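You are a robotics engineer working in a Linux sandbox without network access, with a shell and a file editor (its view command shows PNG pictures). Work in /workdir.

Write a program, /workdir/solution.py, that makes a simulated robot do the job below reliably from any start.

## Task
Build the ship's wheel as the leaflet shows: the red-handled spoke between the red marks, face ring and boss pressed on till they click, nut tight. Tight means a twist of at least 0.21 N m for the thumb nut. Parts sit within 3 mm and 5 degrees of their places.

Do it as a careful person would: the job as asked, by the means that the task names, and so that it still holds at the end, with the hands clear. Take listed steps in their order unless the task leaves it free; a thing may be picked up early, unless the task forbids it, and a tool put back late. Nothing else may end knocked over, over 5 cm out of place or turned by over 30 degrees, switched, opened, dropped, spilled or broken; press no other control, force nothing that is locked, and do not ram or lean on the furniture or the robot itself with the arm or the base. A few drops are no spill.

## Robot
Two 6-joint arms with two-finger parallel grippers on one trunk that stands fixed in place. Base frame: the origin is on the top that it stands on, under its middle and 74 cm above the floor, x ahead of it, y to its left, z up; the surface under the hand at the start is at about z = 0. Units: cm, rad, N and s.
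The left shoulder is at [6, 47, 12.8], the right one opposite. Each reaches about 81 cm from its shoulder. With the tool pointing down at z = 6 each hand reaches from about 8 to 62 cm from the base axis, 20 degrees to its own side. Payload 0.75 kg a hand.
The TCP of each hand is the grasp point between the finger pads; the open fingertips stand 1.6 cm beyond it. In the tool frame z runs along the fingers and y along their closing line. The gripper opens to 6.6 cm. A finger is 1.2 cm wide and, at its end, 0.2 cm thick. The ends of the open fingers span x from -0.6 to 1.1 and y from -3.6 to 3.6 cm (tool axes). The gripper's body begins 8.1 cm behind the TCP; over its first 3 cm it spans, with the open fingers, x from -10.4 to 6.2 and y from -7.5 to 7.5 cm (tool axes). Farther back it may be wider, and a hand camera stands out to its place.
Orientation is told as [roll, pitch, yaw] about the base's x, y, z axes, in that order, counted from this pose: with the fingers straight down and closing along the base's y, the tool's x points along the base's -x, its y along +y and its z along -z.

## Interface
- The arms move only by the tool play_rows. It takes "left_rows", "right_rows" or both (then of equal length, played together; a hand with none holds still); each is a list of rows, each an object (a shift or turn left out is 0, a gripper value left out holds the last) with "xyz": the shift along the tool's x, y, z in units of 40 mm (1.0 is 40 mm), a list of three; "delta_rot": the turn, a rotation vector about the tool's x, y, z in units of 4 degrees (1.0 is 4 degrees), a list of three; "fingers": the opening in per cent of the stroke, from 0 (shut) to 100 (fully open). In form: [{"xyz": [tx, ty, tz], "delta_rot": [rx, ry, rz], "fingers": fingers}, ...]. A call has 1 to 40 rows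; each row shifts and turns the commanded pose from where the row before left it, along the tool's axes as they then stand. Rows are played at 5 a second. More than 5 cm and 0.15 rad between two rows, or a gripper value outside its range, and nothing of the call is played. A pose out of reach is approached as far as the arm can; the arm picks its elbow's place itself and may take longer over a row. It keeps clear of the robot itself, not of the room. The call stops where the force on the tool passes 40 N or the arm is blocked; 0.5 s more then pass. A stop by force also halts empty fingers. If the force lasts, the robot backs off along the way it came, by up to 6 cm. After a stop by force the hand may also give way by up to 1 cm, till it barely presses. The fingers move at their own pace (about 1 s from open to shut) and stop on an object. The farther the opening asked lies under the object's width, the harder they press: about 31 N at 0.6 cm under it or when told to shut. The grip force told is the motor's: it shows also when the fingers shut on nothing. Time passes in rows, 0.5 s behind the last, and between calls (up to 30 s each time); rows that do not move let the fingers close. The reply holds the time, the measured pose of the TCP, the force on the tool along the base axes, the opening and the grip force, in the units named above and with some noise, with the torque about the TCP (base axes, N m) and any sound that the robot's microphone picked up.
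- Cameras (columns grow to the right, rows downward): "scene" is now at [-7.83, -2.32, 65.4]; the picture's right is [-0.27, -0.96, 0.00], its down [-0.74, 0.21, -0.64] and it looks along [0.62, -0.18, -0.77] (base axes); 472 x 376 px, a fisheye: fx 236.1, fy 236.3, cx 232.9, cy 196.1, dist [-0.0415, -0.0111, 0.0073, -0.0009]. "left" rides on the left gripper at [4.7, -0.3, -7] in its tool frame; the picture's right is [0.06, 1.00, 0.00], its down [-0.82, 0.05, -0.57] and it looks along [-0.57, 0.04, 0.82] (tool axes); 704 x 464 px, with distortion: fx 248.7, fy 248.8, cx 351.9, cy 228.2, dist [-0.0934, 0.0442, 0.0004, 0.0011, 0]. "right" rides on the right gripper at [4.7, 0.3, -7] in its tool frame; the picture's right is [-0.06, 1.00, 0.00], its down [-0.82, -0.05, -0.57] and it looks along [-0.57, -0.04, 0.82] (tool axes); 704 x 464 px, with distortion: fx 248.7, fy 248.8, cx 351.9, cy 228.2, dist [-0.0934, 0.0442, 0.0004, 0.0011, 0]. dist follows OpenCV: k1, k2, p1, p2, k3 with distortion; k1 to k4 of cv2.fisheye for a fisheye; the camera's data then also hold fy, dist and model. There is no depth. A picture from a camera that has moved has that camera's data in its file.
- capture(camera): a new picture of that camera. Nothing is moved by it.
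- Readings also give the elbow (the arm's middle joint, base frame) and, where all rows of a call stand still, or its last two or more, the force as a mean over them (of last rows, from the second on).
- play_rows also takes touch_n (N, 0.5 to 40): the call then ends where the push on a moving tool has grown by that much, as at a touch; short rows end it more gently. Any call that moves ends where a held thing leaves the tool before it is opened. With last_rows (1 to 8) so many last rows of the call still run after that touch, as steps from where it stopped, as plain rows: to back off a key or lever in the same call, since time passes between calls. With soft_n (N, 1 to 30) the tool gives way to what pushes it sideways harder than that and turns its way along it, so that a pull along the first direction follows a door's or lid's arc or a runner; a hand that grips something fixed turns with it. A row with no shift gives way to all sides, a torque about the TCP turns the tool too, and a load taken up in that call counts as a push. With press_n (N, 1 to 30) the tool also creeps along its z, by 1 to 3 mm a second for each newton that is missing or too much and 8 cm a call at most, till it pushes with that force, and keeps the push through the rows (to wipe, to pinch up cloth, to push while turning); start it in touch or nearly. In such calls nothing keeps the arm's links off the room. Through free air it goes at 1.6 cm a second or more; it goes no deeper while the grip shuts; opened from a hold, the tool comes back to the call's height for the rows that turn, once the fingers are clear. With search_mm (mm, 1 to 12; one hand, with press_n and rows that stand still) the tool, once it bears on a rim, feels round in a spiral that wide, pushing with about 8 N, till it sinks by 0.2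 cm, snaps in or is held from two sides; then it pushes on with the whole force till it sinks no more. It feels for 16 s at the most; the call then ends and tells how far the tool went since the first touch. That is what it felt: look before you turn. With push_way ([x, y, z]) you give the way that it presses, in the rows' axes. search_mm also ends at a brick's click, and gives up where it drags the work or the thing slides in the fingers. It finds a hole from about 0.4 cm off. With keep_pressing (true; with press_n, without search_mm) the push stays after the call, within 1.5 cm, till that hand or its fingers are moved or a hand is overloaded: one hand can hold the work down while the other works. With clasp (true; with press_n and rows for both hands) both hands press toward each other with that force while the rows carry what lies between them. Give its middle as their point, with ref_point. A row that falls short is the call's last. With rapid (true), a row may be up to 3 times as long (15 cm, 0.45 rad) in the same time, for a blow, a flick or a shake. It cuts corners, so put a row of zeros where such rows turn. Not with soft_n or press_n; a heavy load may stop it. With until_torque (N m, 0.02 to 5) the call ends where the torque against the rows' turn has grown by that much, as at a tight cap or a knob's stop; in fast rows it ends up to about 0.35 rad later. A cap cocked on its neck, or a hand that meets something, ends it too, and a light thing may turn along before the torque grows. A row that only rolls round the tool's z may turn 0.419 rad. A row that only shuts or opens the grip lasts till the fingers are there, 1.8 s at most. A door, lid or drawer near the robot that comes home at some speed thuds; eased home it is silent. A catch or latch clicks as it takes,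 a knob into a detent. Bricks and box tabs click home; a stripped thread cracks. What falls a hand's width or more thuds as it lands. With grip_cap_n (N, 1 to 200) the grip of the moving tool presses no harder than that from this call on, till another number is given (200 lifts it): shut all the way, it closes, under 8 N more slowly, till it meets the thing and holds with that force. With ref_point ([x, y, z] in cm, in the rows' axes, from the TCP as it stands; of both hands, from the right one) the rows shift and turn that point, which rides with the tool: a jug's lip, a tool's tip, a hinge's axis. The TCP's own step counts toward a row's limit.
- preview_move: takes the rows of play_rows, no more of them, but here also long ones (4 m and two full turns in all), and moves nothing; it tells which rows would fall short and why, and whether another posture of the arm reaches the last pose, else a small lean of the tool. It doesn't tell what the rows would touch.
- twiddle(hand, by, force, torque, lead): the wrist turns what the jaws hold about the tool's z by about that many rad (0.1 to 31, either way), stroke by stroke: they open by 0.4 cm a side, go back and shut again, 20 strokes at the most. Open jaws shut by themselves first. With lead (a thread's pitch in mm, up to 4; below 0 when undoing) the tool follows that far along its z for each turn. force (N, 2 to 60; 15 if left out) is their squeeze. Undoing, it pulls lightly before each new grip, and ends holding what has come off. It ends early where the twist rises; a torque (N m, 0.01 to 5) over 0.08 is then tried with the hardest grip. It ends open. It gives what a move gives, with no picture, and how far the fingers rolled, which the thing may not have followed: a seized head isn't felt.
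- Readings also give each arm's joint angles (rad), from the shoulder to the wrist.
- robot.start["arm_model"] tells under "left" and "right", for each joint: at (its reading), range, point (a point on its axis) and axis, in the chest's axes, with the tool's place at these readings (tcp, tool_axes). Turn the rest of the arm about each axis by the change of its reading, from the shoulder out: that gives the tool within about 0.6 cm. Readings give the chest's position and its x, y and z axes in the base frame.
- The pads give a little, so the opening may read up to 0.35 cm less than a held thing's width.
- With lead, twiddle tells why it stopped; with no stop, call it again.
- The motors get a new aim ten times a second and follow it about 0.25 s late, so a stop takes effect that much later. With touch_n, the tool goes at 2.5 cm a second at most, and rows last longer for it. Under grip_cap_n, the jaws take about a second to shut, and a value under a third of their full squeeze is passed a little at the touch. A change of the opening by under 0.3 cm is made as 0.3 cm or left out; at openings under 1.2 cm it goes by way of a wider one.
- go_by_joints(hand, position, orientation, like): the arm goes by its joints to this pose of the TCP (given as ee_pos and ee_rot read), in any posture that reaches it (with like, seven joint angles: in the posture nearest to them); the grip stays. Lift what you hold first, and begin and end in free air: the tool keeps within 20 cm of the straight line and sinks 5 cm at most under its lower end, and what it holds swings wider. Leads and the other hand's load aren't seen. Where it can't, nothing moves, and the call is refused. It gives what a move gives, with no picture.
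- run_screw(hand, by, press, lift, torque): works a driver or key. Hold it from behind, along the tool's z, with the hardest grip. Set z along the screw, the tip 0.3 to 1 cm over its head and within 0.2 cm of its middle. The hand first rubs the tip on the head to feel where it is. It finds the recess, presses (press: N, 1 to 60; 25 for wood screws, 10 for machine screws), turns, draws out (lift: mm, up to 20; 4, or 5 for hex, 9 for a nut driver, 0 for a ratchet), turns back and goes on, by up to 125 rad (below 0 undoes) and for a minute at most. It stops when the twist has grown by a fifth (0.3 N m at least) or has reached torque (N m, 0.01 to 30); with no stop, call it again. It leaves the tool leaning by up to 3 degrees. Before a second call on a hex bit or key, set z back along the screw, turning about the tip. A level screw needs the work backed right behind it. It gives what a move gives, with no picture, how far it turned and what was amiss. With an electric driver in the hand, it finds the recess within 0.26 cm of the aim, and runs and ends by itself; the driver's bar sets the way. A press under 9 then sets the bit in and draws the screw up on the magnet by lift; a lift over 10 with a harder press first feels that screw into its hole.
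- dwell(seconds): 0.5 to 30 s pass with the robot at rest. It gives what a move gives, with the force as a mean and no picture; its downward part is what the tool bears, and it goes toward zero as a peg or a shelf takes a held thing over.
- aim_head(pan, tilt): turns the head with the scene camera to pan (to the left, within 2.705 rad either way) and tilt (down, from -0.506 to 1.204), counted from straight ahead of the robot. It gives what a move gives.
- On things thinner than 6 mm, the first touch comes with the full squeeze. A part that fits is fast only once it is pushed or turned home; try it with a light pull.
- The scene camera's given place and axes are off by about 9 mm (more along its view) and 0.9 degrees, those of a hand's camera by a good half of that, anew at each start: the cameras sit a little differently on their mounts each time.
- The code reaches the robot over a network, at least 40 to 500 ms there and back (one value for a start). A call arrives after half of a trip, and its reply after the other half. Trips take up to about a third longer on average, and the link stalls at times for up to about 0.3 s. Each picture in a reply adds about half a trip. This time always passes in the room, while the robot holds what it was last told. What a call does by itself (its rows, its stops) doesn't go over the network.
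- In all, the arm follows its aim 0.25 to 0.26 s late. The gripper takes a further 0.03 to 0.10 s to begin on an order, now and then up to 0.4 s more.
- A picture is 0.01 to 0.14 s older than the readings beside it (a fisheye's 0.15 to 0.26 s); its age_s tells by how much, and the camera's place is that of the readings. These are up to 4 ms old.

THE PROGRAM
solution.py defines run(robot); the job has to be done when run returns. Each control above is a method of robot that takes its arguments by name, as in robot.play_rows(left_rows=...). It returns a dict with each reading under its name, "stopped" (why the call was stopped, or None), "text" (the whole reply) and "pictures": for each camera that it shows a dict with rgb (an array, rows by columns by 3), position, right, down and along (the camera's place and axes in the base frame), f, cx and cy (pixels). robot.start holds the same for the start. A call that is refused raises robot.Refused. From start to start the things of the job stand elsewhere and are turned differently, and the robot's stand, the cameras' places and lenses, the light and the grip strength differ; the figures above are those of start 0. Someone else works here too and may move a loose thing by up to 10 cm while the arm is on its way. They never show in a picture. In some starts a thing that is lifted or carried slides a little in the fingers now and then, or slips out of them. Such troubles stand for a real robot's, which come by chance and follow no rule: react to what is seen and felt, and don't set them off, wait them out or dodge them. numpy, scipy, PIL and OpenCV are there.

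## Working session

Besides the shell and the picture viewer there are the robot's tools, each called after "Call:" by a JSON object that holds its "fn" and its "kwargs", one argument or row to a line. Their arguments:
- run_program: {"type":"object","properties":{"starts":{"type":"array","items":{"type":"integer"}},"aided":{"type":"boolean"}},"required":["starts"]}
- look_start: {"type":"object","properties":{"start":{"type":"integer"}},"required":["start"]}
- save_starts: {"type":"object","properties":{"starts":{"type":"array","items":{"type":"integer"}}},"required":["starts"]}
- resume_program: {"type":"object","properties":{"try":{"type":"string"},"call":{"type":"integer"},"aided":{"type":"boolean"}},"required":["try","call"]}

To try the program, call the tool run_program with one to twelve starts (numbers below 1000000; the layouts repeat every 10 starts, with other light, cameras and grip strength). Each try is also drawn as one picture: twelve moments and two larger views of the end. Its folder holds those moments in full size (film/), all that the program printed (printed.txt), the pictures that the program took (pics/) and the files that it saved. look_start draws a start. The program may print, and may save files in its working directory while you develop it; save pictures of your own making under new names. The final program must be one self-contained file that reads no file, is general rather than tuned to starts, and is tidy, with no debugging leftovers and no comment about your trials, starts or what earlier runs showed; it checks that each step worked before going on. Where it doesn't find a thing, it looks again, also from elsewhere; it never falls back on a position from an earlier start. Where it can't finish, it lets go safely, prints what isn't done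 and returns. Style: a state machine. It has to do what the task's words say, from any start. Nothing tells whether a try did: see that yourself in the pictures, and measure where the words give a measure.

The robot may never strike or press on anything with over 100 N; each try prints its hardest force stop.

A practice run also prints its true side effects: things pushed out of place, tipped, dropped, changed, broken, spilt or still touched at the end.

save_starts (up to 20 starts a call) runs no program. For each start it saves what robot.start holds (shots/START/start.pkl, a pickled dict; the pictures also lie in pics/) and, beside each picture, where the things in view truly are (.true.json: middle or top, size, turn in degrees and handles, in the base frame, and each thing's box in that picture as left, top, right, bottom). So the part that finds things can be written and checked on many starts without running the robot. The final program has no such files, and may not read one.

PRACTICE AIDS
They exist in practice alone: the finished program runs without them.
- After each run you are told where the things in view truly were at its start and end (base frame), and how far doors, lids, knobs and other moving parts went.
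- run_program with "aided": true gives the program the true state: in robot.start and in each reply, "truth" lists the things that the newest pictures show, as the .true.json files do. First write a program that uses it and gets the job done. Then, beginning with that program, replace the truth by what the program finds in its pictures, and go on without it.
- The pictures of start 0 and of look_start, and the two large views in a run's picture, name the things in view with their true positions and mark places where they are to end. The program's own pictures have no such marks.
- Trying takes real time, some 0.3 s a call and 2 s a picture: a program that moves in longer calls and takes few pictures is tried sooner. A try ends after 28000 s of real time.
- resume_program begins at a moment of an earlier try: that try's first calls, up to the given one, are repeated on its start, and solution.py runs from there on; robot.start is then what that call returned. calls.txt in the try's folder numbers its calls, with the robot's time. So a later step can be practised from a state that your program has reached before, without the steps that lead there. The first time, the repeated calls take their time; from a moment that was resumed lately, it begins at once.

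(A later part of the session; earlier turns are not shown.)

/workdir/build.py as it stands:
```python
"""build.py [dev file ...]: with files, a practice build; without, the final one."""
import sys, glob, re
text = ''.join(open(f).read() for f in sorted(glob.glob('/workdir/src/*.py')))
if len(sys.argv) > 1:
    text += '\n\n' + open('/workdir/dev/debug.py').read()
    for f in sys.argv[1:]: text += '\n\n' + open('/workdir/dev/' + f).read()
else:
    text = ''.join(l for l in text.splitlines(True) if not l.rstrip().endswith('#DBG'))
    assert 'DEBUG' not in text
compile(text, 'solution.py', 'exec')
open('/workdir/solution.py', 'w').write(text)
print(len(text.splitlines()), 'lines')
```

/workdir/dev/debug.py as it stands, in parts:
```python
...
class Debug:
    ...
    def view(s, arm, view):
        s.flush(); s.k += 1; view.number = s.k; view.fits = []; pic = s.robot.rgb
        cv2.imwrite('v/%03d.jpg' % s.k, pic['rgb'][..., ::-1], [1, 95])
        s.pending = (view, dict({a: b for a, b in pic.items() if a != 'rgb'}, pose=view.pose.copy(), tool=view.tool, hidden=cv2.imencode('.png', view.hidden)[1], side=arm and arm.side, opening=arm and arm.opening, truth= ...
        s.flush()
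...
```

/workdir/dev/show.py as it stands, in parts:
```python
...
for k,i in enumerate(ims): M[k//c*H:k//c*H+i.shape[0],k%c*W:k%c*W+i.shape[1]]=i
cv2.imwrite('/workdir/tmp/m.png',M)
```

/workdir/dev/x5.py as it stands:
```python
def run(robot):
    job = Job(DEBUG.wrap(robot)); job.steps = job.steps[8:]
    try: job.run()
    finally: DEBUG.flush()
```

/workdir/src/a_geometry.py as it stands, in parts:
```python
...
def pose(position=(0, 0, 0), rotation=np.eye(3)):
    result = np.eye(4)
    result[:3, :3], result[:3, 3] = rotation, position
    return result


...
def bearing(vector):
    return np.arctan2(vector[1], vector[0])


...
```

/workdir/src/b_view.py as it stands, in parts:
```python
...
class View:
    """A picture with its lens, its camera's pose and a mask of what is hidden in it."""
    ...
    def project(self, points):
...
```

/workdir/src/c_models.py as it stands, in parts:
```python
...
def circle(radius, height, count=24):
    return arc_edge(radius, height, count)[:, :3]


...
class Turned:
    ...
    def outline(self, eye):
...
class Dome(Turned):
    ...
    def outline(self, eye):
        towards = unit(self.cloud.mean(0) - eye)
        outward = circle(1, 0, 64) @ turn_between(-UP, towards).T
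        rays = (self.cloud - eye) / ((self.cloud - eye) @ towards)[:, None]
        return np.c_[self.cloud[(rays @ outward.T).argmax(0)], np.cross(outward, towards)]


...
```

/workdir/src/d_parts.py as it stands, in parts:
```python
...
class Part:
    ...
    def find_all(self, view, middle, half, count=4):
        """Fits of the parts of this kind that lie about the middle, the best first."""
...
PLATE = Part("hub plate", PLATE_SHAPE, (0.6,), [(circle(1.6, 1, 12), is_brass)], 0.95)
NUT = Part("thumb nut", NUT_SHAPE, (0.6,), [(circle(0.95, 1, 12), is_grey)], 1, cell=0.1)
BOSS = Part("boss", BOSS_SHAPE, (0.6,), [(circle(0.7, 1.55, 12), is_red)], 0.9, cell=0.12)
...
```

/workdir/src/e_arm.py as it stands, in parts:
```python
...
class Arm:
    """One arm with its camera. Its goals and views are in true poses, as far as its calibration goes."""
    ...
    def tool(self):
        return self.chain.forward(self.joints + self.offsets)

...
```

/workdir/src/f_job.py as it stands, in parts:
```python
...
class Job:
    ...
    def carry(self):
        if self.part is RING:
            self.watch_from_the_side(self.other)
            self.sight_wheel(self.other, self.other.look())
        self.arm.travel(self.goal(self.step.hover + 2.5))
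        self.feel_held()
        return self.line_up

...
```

```bash
cd /workdir; export OMP_NUM_THREADS=1 OPENBLAS_NUM_THREADS=1; cat > dev/lib.py <<'E'
import glob, pickle, time
text=''.join(open(f).read() for f in sorted(glob.glob('/workdir/src/*.py')))
exec(compile(text,'src','exec'))
np.set_printoptions(precision=2, suppress=True, linewidth=200)
class _D:
    def fit(s, view, frame, points, found, name):
        if hasattr(view,'fits'): view.fits.append((name, frame, view.project(carry(frame, points)), found))
    def log(s,*a): print(*a)
DEBUG=_D()
def load(run,n):
    run=glob.glob(f'/workdir/runs/{run.replace("_","_start")}')[0]
    d=pickle.load(open(f'{run}/v/{n:03d}.pkl','rb')); d['rgb']=cv2.imread(f'{run}/v/{n:03d}.jpg')[...,::-1]
    v=View(d); v.pose=d['pose']; v.tool=d['tool']; v.hidden=cv2.imdecode(d['hidden'],0); v.fits=[]; v.truth=d['truth']; v.old=d['fits']; v.rgb=d['rgb']; v.opening=d['opening']; v.side=d['side']
    return v
def draw(v, items, S=1, crop=None):
    im=cv2.resize(np.ascontiguousarray(v.rgb[...,::-1]),None,fx=S,fy=S,interpolation=cv2.INTER_CUBIC)
    for shape,frame in items:
        o=shape.outline(carry(inv(frame),v.eye))
        for p in v.project(carry(frame,o[:,:3])): cv2.circle(im,tuple((((p+.5)*S-.5)*16).astype(int)),10,(0,255,0),-1,cv2.LINE_AA,4)
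    if crop is not None:
        x,y,h=(np.array(crop)*S).astype(int); im=np.pad(im,((h,h),(h,h),(0,0)))[y:y+2*h,x:x+2*h]
    return im
def tile(ims,c):
    H=max(i.shape[0] for i in ims); W=max(i.shape[1] for i in ims); M=np.zeros(((len(ims)+c-1)//c*H,c*W,3),np.uint8)
    for k,i in enumerate(ims): M[k//c*H:k//c*H+i.shape[0],k%c*W:k%c*W+i.shape[1]]=i
    cv2.imwrite('/workdir/tmp/m.png',M)
E
cat > tmp/t1.py <<'E'
exec(open('/workdir/dev/lib.py').read())
ims=[]
for run in ('011_1','011_13'):
    v=load(run,15); items=[]
    for part in (PLATE,NUT,BOSS):
        t=time.time(); fits=part.find_all(v,(31,-36,2),20,6)
        print(run,part.name,[(round(f.quality,2),f.count,f.pose[:3,3].round(1).tolist()) for f in fits],round(time.time()-t,2),[t['centre'] for t in v.truth if part.name in t['name']])
        items+=[(part.shape,f.pose) for f in fits[:1]]
    ims.append(draw(v,items,2,(352,170,170)))
tile(ims,2)
E
python3 tmp/t1.py
```

```text
011_1 hub plate [(np.float64(0.75), 304, [32.7, -29.3, 0.3])] 0.79 [[31.7, -29.7, 1.4]]
011_1 thumb nut [] 0.37 [[35.6, -46.4, 1.4]]
011_1 boss [(np.float64(1.0), 64, [29.3, -45.5, 0.3]), (np.float64(1.0), 64, [29.3, -45.5, 0.3])] 0.19 [[28.2, -45.6, 1.8]]
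011_13 hub plate [(np.float64(0.68), 307, [20.6, -49.5, 0.8])] 0.4 [[20.1, -49.1, 1.4]]
011_13 thumb nut [] 0.29 [[35.2, -46.1, 1.4]]
011_13 boss [(np.float64(1.0), 64, [26.7, -46.5, 0.0]), (np.float64(1.0), 64, [26.7, -46.5, -0.0])] 0.16 [[26.2, -45.8, 1.8]]
```

View /workdir/tmp/m.png

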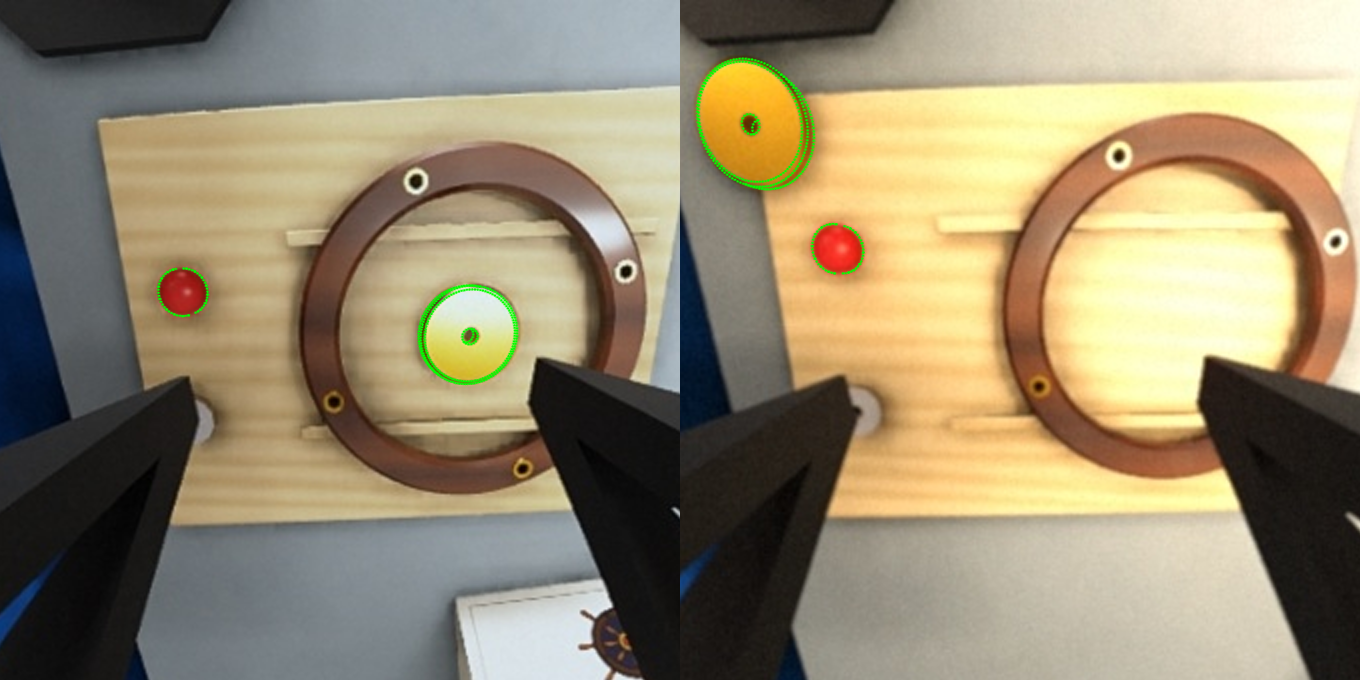

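```bash
cd /workdir; python3 build.py x5.py
```

```text
1341 lines
```

Call:
{"fn": "run_program", "kwargs": {
  "starts": [1,13],
  "aided": true
}}

```text
start 1: the program crashed; ended at 572 s after 158 calls; force stops 0; side effects: none; picture: runs/012_start1/film.png
truly, at the start (base frame, cm): wheel back middle [24.8, 1.0, 3.1], turned 76.0 degrees; red handled spoke middle [37.0, 30.9, 2.3], turned -91.0 degrees; spoke middle [37.0, 27.1, 2.3], turned -91.0 degrees; spoke middle [36.9, 23.3, 2.3], turned -91.0 degrees; spoke middle [37.4, 49.9, 2.3], turned -91.0 degrees; spoke middle [37.3, 46.1, 2.3], turned -91.0 degrees; spoke middle [37.3, 42.3, 2.3], turned -91.0 degrees; spoke middle [37.2, 38.5, 2.3], turned -91.0 degrees; spoke middle [37.1, 34.7, 2.3], turned -91.0 degrees; hub plate middle [31.7, -29.7, 1.4], turned -92.0 degrees; face ring middle [31.7, -29.7, 2.2], turned -92.0 degrees; thumb nut middle [35.6, -46.4, 1.4], turned 76.0 degrees; red boss middle [28.2, -45.6, 1.8], turned -32.0 degrees; leaflet middle [58.9, -8.4, 13.3], turned -86.0 degrees; wheel parts board middle [31.6, -33.7, 0.8], turned -92.0 degrees; wheel parts board middle [36.6, 36.7, 1.3], turned -91.0 degrees
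truly, at the end (base frame, cm): wheel back middle [24.6, 0.6, 3.1], turned 74.0 degrees; red handled spoke middle [37.0, 30.9, 2.3], turned -91.0 degrees; spoke middle [37.0, 27.1, 2.3], turned -91.0 degrees; spoke middle [36.9, 23.3, 2.3], turned -91.0 degrees; spoke middle [37.4, 49.9, 2.3], turned -91.0 degrees; spoke middle [37.3, 46.1, 2.3], turned -91.0 degrees; spoke middle [37.3, 42.3, 2.3], turned -91.0 degrees; spoke middle [37.2, 38.5, 2.3], turned -91.0 degrees; spoke middle [37.1, 34.7, 2.3], turned -91.0 degrees; hub plate middle [24.6, 0.6, 3.9], turned 97.0 degrees; face ring middle [24.6, 0.6, 4.0], turned -105.0 degrees; thumb nut middle [24.6, 0.6, 5.5], turned -40.0 degrees; red boss middle [28.2, -45.6, 1.8], turned -32.0 degrees; wheel parts board middle [36.6, 36.7, 1.3], turned -91.0 degrees; leaflet middle [58.9, -8.4, 13.3], turned -86.0 degrees; wheel parts board middle [31.6, -33.7, 0.8], turned -92.0 degrees
Traceback (most recent call last):
  File "solution.py", line 1340, in run
    try: job.run()
         ~~~~~~~^^
  File "solution.py", line 990, in run
    state = state()
  File "solution.py", line 1274, in check
    self.sight_wheel(arm, view)
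    ~~~~~~~~~~~~~~~~^^^^^^^^^^^
  File "solution.py", line 1035, in sight_wheel
    raise Trouble("the wheel is not where it was")
<run_path>.Trouble: the wheel is not where it was

start 13: the program crashed; ended at 209 s after 105 calls; force stops 0; side effects: none; picture: runs/012_start13/film.png
truly, at the start (base frame, cm): wheel back middle [24.2, 0.2, 3.1], turned 138.0 degrees; red handled spoke middle [34.7, 27.6, 2.3], turned -81.0 degrees; spoke middle [35.2, 23.8, 2.3], turned -81.0 degrees; spoke middle [35.8, 20.0, 2.3], turned -81.0 degrees; spoke middle [31.8, 46.3, 2.3], turned -81.0 degrees; spoke middle [32.4, 42.6, 2.3], turned -81.0 degrees; spoke middle [33.0, 38.8, 2.3], turned -81.0 degrees; spoke middle [33.5, 35.1, 2.3], turned -81.0 degrees; spoke middle [34.1, 31.3, 2.3], turned -81.0 degrees; hub plate middle [20.1, -49.1, 1.4], turned 93.0 degrees; face ring middle [30.7, -27.6, 2.2], turned 91.0 degrees; thumb nut middle [35.2, -46.1, 1.4], turned -92.0 degrees; red boss middle [26.2, -45.8, 1.8], turned -92.0 degrees; wheel parts board middle [31.1, -34.5, 0.8], turned -92.0 degrees; leaflet middle [61.2, 8.3, 13.3], turned -91.0 degrees; wheel parts board middle [33.3, 33.2, 1.3], turned -81.0 degrees
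truly, at the end (base frame, cm): wheel back middle [24.2, 0.3, 3.1], turned 138.0 degrees; red handled spoke middle [34.7, 27.6, 2.3], turned -81.0 degrees; spoke middle [35.2, 23.8, 2.3], turned -81.0 degrees; spoke middle [35.8, 20.0, 2.3], turned -81.0 degrees; spoke middle [31.8, 46.3, 2.3], turned -81.0 degrees; spoke middle [32.4, 42.6, 2.3], turned -81.0 degrees; spoke middle [33.0, 38.8, 2.3], turned -81.0 degrees; spoke middle [33.5, 35.1, 2.3], turned -81.0 degrees; spoke middle [34.1, 31.3, 2.3], turned -81.0 degrees; hub plate middle [20.1, -49.1, 1.4], turned 93.0 degrees; face ring middle [24.2, 0.3, 4.0], turned 48.0 degrees; thumb nut middle [35.2, -46.1, 1.4], turned -92.0 degrees; red boss middle [26.2, -45.8, 1.8], turned -92.0 degrees; wheel parts board middle [31.1, -34.5, 0.8], turned -92.0 degrees; wheel parts board middle [33.3, 33.2, 1.3], turned -81.0 degrees; shredded paper tuft middle [2.8, -76.6, 24.3], turned -60.0 degrees
truly, parts that move: left small pail handle turns from 0 (shut) to 266 (open) degrees: -0 at the start, -0 to -0 on the way, -0 at the end
Traceback (most recent call last):
  File "solution.py", line 1340, in run
    try: job.run()
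         ~~~~~~~^^
  File "solution.py", line 990, in run
    state = state()
  File "solution.py", line 1133, in approach
    arm.move(over)
    ~~~~~~~~^^^^^^
  File "solution.py", line 877, in move
    play({self: self.rows_to(aims)})
    ~~~~^^^^^^^^^^^^^^^^^^^^^^^^^^^^
  File "solution.py", line 912, in play
    raise Trouble(f"a move was stopped: {stopped}")
<run_path>.Trouble: a move was stopped: right hand out of reach, approached as far as the arm can
```

```bash
cd /workdir; grep -A200 "press_ring" runs/012_start1/log.txt | cut -c1-420
```

```text
[70 162 v27] == press_ring face ring 4 right
[83 190 v27]    >> play_rows {'heard': 'snap'}
[84 192 v27] press 8 False [(array([25.262, -7.179,  6.149]), [-2.2, -4.5, 11.3]), (array([23.933,  8.986,  6.163]), [-0.7, -0.8, 15.2])]
[85 195 v27] press 14 False [(array([25.262, -7.179,  6.149]), [1.1, 2.0, 22.5]), (array([23.923,  8.976,  6.163]), [0.5, -1.7, 21.2])]
[86 197 v27] press 20 False [(array([25.273, -7.189,  6.161]), [0.8, 4.2, 29.7]), (array([23.913,  8.976,  6.153]), [0.6, -1.4, 21.6])]
[87 200 v27] press 25 False [(array([25.273, -7.189,  6.161]), [1.9, 3.7, 37.8]), (array([23.903,  8.976,  6.143]), [2.6, -5.5, 35.6])]
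[95 222 v27] == check face ring 4 right
[96 222 v28] wheel 0.829 860 [ 0.2 -0.3  0.6  0.   0.   0.1]
[96 222 v28] CHECK face ring 0.81 [ 0.  -0.   0.1  0.   0.   0. ] T[0.0, 0.0, 4.0] -103/0
[96 222 v28] == find_part hub plate 3 right
[99 228 v29] found [(0.67, [32.6, -29.0, 0.5]), (0.67, [32.6, -29.3, 0.8]), (0.64, [32.9, -28.9, -0.2])]
[99 228 v29] == plan_grasp hub plate 3 right
[99 228 v29] == approach hub plate 3 right
[102 245 v30] lying 0.857 293 [ 32.618 -29.318   0.904] [-0.3 -2.8  3.7  0.1  0.5  0. ]
[104 248 v31] lying 0.863 293 [ 32.632 -29.289   0.903] [ 0.1  0.3 -0.   0.3  0.4  0. ]
[104 248 v31] == grip hub plate 3 right
[107 255 v31] gripped 5.35 [-0.1 -0.1 -0.3 -0.1  0.2  0.1]
[108 257 v31] == carry hub plate 3 right
[110 264 v31] == line_up hub plate 3 right
[111 264 v32] held 0.879 239 [ 0.6  0.7 -0.1 -0.5  0.5  0.1]
[111 264 v32] wheel 0.793 445 [-0.4  0.1  0.5  0.   0.1 -0.1]
[111 264 v32]   off [-0.9 -0.9 52.  -1.   0.8  0.1] T[-0.1, -0.1, 9.0] -74/1
[113 267 v33] held 0.912 239 [ 0.6  0.7 -0.1 -0.5  0.4  0.1]
[113 267 v33] wheel 0.785 424 [ 0.3  0.  -0.   0.  -0.   0. ]
[113 267 v33]   off [ 0.7  1.  35.7  0.2 -0.3  0.1] T[0.0, 0.1, 7.4] -74/1
[115 270 v34] held 0.924 238 [ 0.6  0.7 -0.1 -0.4  0.5  0.1]
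[115 270 v34] wheel 0.737 429 [-0.1  0.1 -0.   0.   0.   0. ]
[115 270 v34]   off [-0.5 -0.2 31.8  0.1  0.1  0.2] T[-0.1, 0.0, 7.0] -74/0
[115 270 v34] == lower hub plate 3 right
[117 274 v35] held 0.828 239 [ 0.7  0.8 -0.4 -0.6  0.3  0.1]
[117 274 v35] wheel 0.704 385 [ 0.1 -0.4  0.2 -0.   0.  -0. ]
[117 274 v35]   off [-0.6 -0.4 -0.4 -0.1 -0.1 -0.1] T[-0.1, -0.1, 3.9] -74/0
[117 274 v35] == release hub plate 3 right
[120 280 v35] == check hub plate 3 right
[121 280 v36] wheel 0.695 813 [ 0.1  0.5 -0.4 -0.5  0.3 -0.4]
[121 280 v36] CHECK hub plate 0.731 [-0.1 -0.1  0.1 -0.8  0.5  0. ] T[-0.1, -0.1, 3.9] -74/0
[121 280 v36] == find_part thumb nut 2 right
[125 290 v37] found []
[127 294 v38] found [(0.87, [36.8, -46.0, 0.4])]
[127 294 v38] == plan_grasp thumb nut 2 right
[127 294 v38] == approach thumb nut 2 right
[130 304 v39] lying 0.844 141 [ 36.716 -45.988   0.76 ] [-0.5  0.1  3.3  0.2 -0.2 -0. ]
[130 304 v39] == grip thumb nut 2 right
[134 313 v39] gripped 2.8 [ 1.   0.6  0.2  0.1 -0.3 -0.1]
[135 316 v39] == carry thumb nut 2 right
[137 325 v39] == line_up thumb nut 2 right
[138 325 v40] held 0.938 97 [ 1.   0.7 -0.4 -1.1  1.9 -0.1]
[138 325 v40] wheel 0.69 658 [-0.3 -0.2 -0.2 -0.1  0.2 -0.1]
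[138 325 v40]   off [-1.6 -1.8 43.3 -1.6  2.9 -0.3] T[-0.2, -0.3, 9.2] 91/3
[140 328 v41] held 0.948 97 [ 0.9  0.8 -0.4 -1.5  2.  -0.1]
[140 328 v41] wheel 0.697 557 [ 0.3  0.2  0.5  0.2 -0.2  1.3]
[140 328 v41]   off [ 1.1  0.6 24.8 -0.1 -0.3 -1.3] T[0.0, 0.0, 7.4] 91/0
[142 331 v42] held 0.959 97 [ 0.9  0.7 -0.4 -1.6  2.  -0.1]
[142 331 v42] wheel 0.703 562 [-0.1 -0.1 -0.1 -0.  -0.  -0. ]
[142 331 v42]   off [-1.8 -0.5 23.  -0.2  0.1  0.1] T[-0.3, -0.2, 7.2] 93/0
[144 333 v43] held 0.959 97 [ 0.8  0.7 -0.3 -1.8  2.1 -0.1]
[144 333 v43] wheel 0.725 550 [ 0.1  0.1  0.   0.  -0.   0. ]
[144 333 v43]   off [-0.   0.3 21.7 -0.1  0.1 -0.1] T[-0.1, -0.1, 7.1] 93/0
[144 333 v43] == lower thumb nut 2 right
[146 336 v44] held 0.969 97 [ 0.8  0.6 -0.2 -1.7  2.3 -0.1]
[146 336 v44] wheel 0.722 539 [ 0.1 -0.   0.   0.   0.   0. ]
[146 336 v44]   off [ 0.5  0.8 16.6  0.1  0.3 -0.1] T[-0.1, 0.0, 6.6] 93/1
[146 336 v44] == screw_nut thumb nut 2 right
[147 412 v44]    >> twiddle {'fingers rolled': 5.411, 'strokes': 5}
[147 412 v44] twiddle [25.6    0.893  5.94 ] 6.58 T[0.0, 0.0, 5.5] 149/0
[148 412 v45] T[0.0, 0.0, 5.5] 149/0 T[24.8, 1.0, 3.1] 76/0
[149 477 v45]    >> twiddle {'fingers rolled': 3.176, 'strokes': 3}
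[149 477 v45] twiddle [25.409  1.105  4.074] 6.6 T[0.0, 0.0, 5.5] -38/0
[150 477 v46] T[0.0, 0.0, 5.5] -38/0 T[24.6, 0.8, 3.1] 76/0
[151 516 v46]    >> twiddle {'stopped': 'the force on the tool changed by as much as was asked; the commanded pose is now the measured one', 'fingers rolled': 0.0, 'strokes': 1}
[151 516 v46] twiddle [25.319  1.083  5.007] 6.6 T[0.0, 0.0, 5.5] -38/0
[152 516 v47] T[0.0, 0.0, 5.5] -38/0 T[24.6, 0.6, 3.1] 76/0
[153 565 v47]    >> twiddle {'stopped': 'the force on the tool changed by as much as was asked; the commanded pose is now the measured one', 'fingers rolled': 4.032, 'strokes': 3}
[153 565 v47] twiddle [25.344  1.395  6.76 ] 6.6 T[0.0, 0.0, 5.5] -40/0
[154 565 v48] T[0.0, 0.0, 5.5] -40/0 T[24.6, 0.6, 3.1] 74/0
[157 571 v48] == check thumb nut 2 right
[158 571 v49] wheel 0.583 931 [ 0.3  4.  -0.4  0.9  0.   5.8]
```

```bash
cd /workdir; grep -A200 "press_ring" runs/012_start13/log.txt | cut -c1-520; tail -8 runs/012_start13/mycalls.txt | cut -c1-500
```

```text
[77 144 v32] == press_ring face ring 4 right
[89 167 v32]    >> play_rows {'heard': 'snap'}
[89 167 v32] press 8 True [(array([24.941, -8.415,  6.175]), [-1.1, -3.7, 15.3]), (array([24.089,  9.116,  6.15 ]), [2.4, -2.7, 16.1])]
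[97 187 v32] == check face ring 4 right
[98 187 v33] wheel 0.764 860 [-0.4 -0.4  0.   0.1  0.  -0.3]
[98 187 v33] CHECK face ring 0.749 [-0. -0.  0. -0. -0.  0.] T[0.0, 0.0, 4.0] 48/0
[98 187 v33] == find_part hub plate 3 right
[101 192 v34] found [(0.68, [20.6, -49.5, 0.7])]
[101 192 v34] == plan_grasp hub plate 3 right
[101 192 v34] == approach hub plate 3 right
[104 208 v35] lying 0.797 291 [ 20.528 -49.295   0.958] [-0.6  2.   2.5  0.1 -0.   0. ]
[105 209 v35]    >> play_rows {'right hand out of reach, approached as far as the arm can': "row 2 (row 2: the arm would meet the robot's body; short by 0.6 cm and 0.017 rad)"}
98 186.8 capture {'camera': 'right'} 
99 188.2 play_rows {'right_rows': 2} [25.78, -7.96, 18.53] F [-1.2, -0.8, -1.3] M [-0.03, -0.03, -0.03] 6.58 0.1 
100 192.3 play_rows {'right_rows': 17} [30.85, -36.0, 22.0] F [2.2, 1.4, -0.3] M [-0.08, 0.15, -0.01] 6.58 0.1 
101 192.3 capture {'camera': 'right'} 
102 206.7 play_rows {'right_rows': 15} [20.68, -49.1, 6.61] F [-1.4, -0.6, 0.8] M [0.0, -0.2, -0.02] 6.58 0.0 
103 207.7 play_rows {'right_rows': 2} [20.65, -49.09, 6.61] F [-2.5, 0.4, -0.6] M [0.0, -0.17, 0.01] 6.58 0.0 
104 207.7 capture {'camera': 'right'} 
105 209.1 play_rows {'right_rows': 5} [20.61, -48.99, 6.61] F [2.2, -1.5, 1.3] M [-0.01, -0.08, 0.0] 6.58 0.0 {'right hand out of reach, approached as far as the arm can': "row 2 (row 2: the arm would meet the robot's body; short by 0.6 cm and 0.017 rad)"}
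```

```bash
cd /workdir; python3 dev/show.py 012_1 34 36 44 45 47 49 -s 0.95 -c 2; sed -n '140,160p' runs/012_start1/mycalls.txt | cut -c1-260
```

```text
140 327.8 capture {'camera': 'right'} 
141 330.8 play_rows {'right_rows': 5} [25.14, -0.16, 8.61] F [0.2, -0.5, -1.1] M [0.17, -0.05, 0.04] 2.8 33.1 
142 330.8 capture {'camera': 'right'} 
143 333.4 play_rows {'right_rows': 5} [25.29, -0.14, 8.48] F [0.4, -0.2, -1.9] M [0.06, -0.06, 0.01] 2.8 32.8 
144 333.4 capture {'camera': 'right'} 
145 336.1 play_rows {'right_rows': 6} [25.32, -0.02, 8.0] F [0.7, 2.5, 4.7] M [-0.15, 0.08, 0.01] 2.8 32.3 
146 336.1 capture {'camera': 'right'} 
147 412.2 twiddle {'hand': 'right', 'by': 6.28, 'lead': 2, 'torque': 0.3} [25.71, -0.41, 6.05] F [3.4, 6.8, -1.4] M [0.08, -0.1, 0.03] 6.58 0.2 {'fingers rolled': 5.411, 'strokes': 5}
148 412.2 capture {'camera': 'right'} 
149 476.6 twiddle {'hand': 'right', 'by': 12.56, 'lead': 2, 'torque': 0.3} [25.51, -0.19, 4.18] F [-3.0, -4.5, -0.9] M [0.13, -0.11, 0.0] 6.6 0.2 {'fingers rolled': 3.176, 'strokes': 3}
150 476.6 capture {'camera': 'right'} 
151 515.9 twiddle {'hand': 'right', 'by': 31, 'lead': 2, 'torque': 0.3} [25.42, -0.22, 5.13] F [-1.7, -5.2, -2.7] M [0.19, -0.06, -0.01] 6.6 0.1 {'stopped': 'the force on the tool changed by as much as was asked; the commanded pose is now the measured one', 'f
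152 515.9 capture {'camera': 'right'} 
153 564.7 twiddle {'hand': 'right', 'by': 31, 'lead': 2, 'torque': 0.3} [25.45, 0.08, 6.91] F [1.6, 3.4, -0.1] M [0.03, 0.02, 0.0] 6.6 0.2 {'stopped': 'the force on the tool changed by as much as was asked; the commanded pose is now the measured one', 'fingers
154 564.7 capture {'camera': 'right'} 
155 566.8 play_rows {'right_rows': 2} [25.44, 0.0, 6.66] F [3.2, 8.1, 1.5] M [-0.15, 0.07, 0.0] 6.6 0.0 
156 568.4 play_rows {'right_rows': 2} [25.44, -0.01, 6.66] F [1.9, 4.8, -0.5] M [-0.08, 0.0, -0.04] 4.3 0.0 
157 571.2 play_rows {'right_rows': 9} [25.42, -0.2, 10.4] F [0.1, -0.2, -1.3] M [0.01, 0.0, 0.03] 4.3 0.0 
158 571.2 capture {'camera': 'right'} 
```

View /workdir/tmp/m.png

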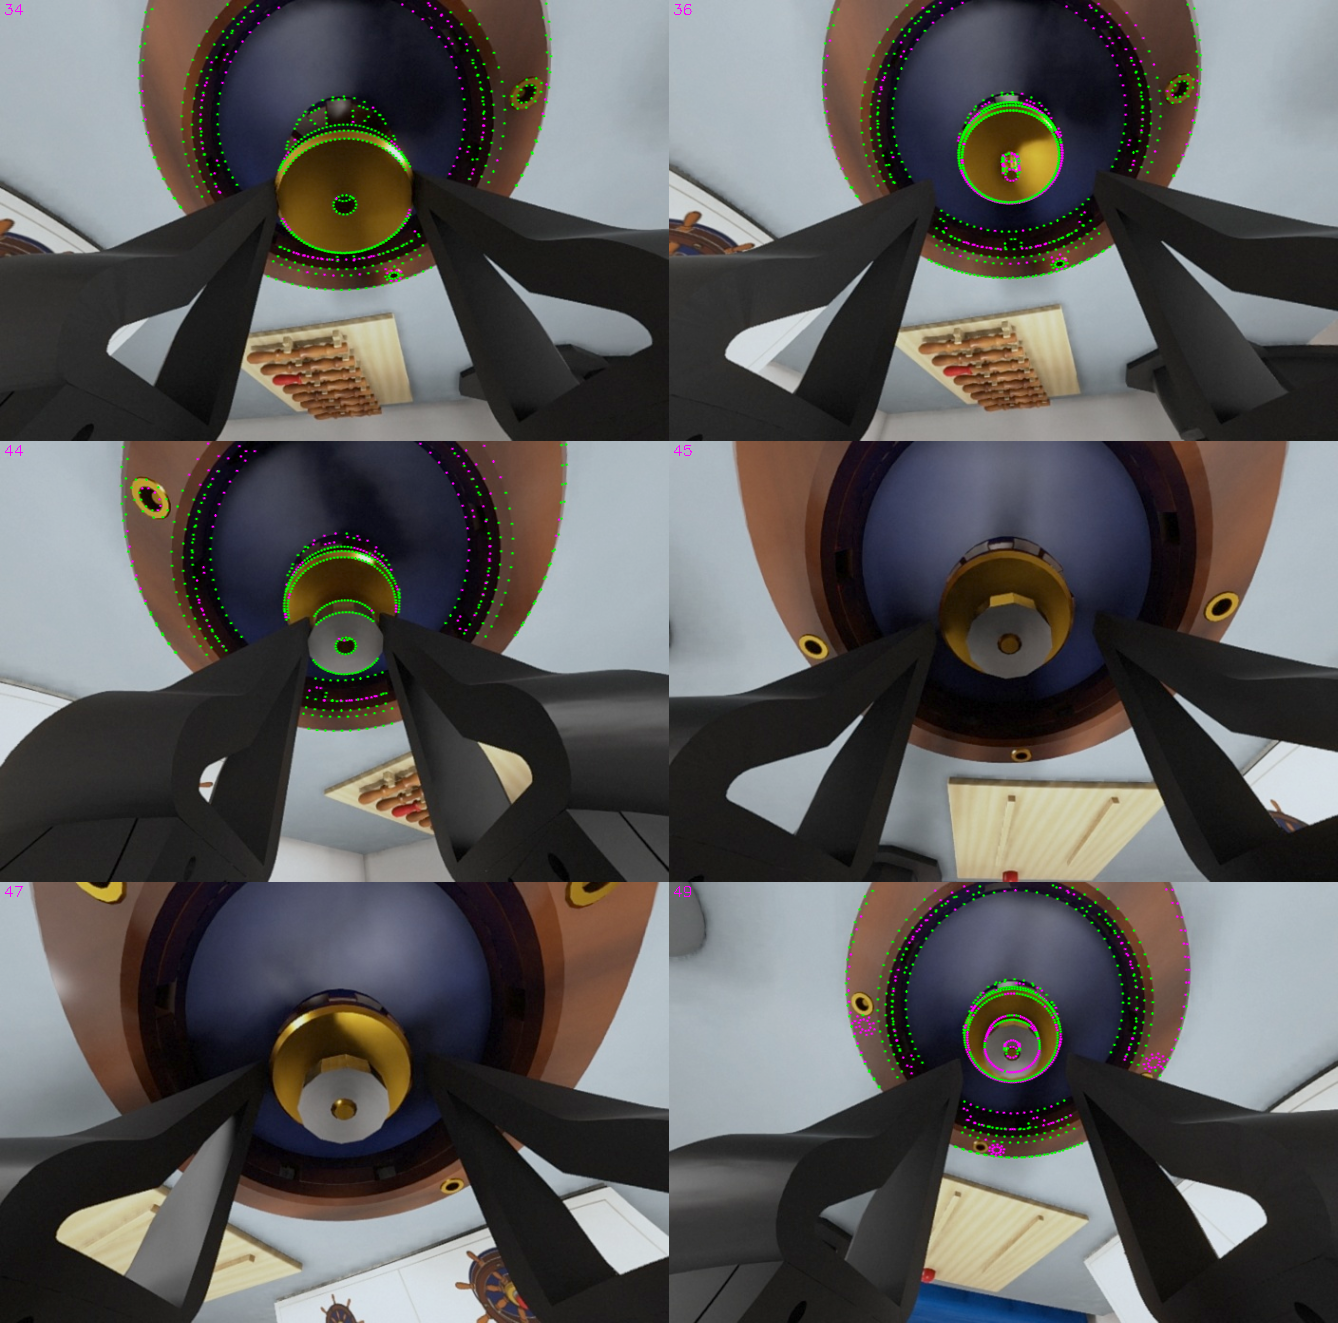

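```bash
cd /workdir; export OMP_NUM_THREADS=1 OPENBLAS_NUM_THREADS=1; cat > tmp/t2.py <<'E'
exec(open('/workdir/dev/lib.py').read())
st=pickle.load(open('shots/13/start.pkl','rb'))
for s in ('left','right'):
    m=st['arm_model'][s]; print(s, np.array(m['range']).T, np.array(m['point']), np.array(m['axis']), m['tcp'],sep='\n')
v=load('012_13',35); print(v.tool, bearing(-v.tool[:,0])); print(carry(v.tool,Arm.BODY))
E
python3 tmp/t2.py; ls runs/012_start13/film
```

```text
left
[[-3.05 -1.82  0.    0.03 -3.05 -1.83 -3.05]
 [ 3.05  1.22  0.    3.11  3.05  2.2   3.05]]
[[ 6.   47.   -4.8 ]
 [ 6.   47.    0.  ]
 [ 6.   47.    0.  ]
 [16.98 32.14 24.38]
 [28.72 16.26 27.57]
 [34.58  8.32 29.16]
 [34.49  8.42 18.69]]
[[ 0.    0.   -1.  ]
 [ 0.8   0.59  0.  ]
 [ 0.    0.    0.  ]
 [ 0.8   0.59  0.  ]
 [-0.59  0.79 -0.16]
 [ 0.8   0.59 -0.  ]
 [ 0.01 -0.01  1.  ]]
[34.41, 8.52, 9.19]
right
[[-3.05 -1.82  0.    0.03 -3.05 -1.83 -3.05]
 [ 3.05  1.22  0.    3.11  3.05  2.2   3.05]]
[[  6.   -47.    -4.8 ]
 [  6.   -47.     0.  ]
 [  6.   -47.     0.  ]
 [ 12.33 -41.73  29.46]
 [ 27.65 -28.97  31.  ]
 [ 35.32 -22.59  31.77]
 [ 35.22 -22.65  21.29]]
[[ 0.    0.    1.  ]
 [-0.64  0.77  0.  ]
 [ 0.    0.    0.  ]
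 [-0.64  0.77  0.  ]
 [ 0.77  0.64  0.08]
 [-0.64  0.77  0.  ]
 [-0.01 -0.01 -1.  ]]
[35.14, -22.71, 11.79]
[[ -0.87  -0.5    0.01  21.03]
 [ -0.5    0.87  -0.   -49.48]
 [ -0.01  -0.01  -1.     6.64]
 [  0.     0.     0.     1.  ]] 0.5198541032942878
[[ 29.95 -44.27  15.72]
 [ 15.56 -52.53  14.59]
 [ 27.25 -54.46  15.73]
 [ 23.53 -47.95  15.66]
 [ 19.8  -41.44  15.59]
 [ 22.05 -57.44  15.69]
 [ 18.32 -50.93  15.62]
 [ 14.6  -44.42  15.54]]
00_0s.png
01_12s.png
02_33s.png
03_46s.png
04_65s.png
05_85s.png
06_99s.png
07_120s.png
08_139s.png
09_155s.png
10_184s.png
11_209s.png
```

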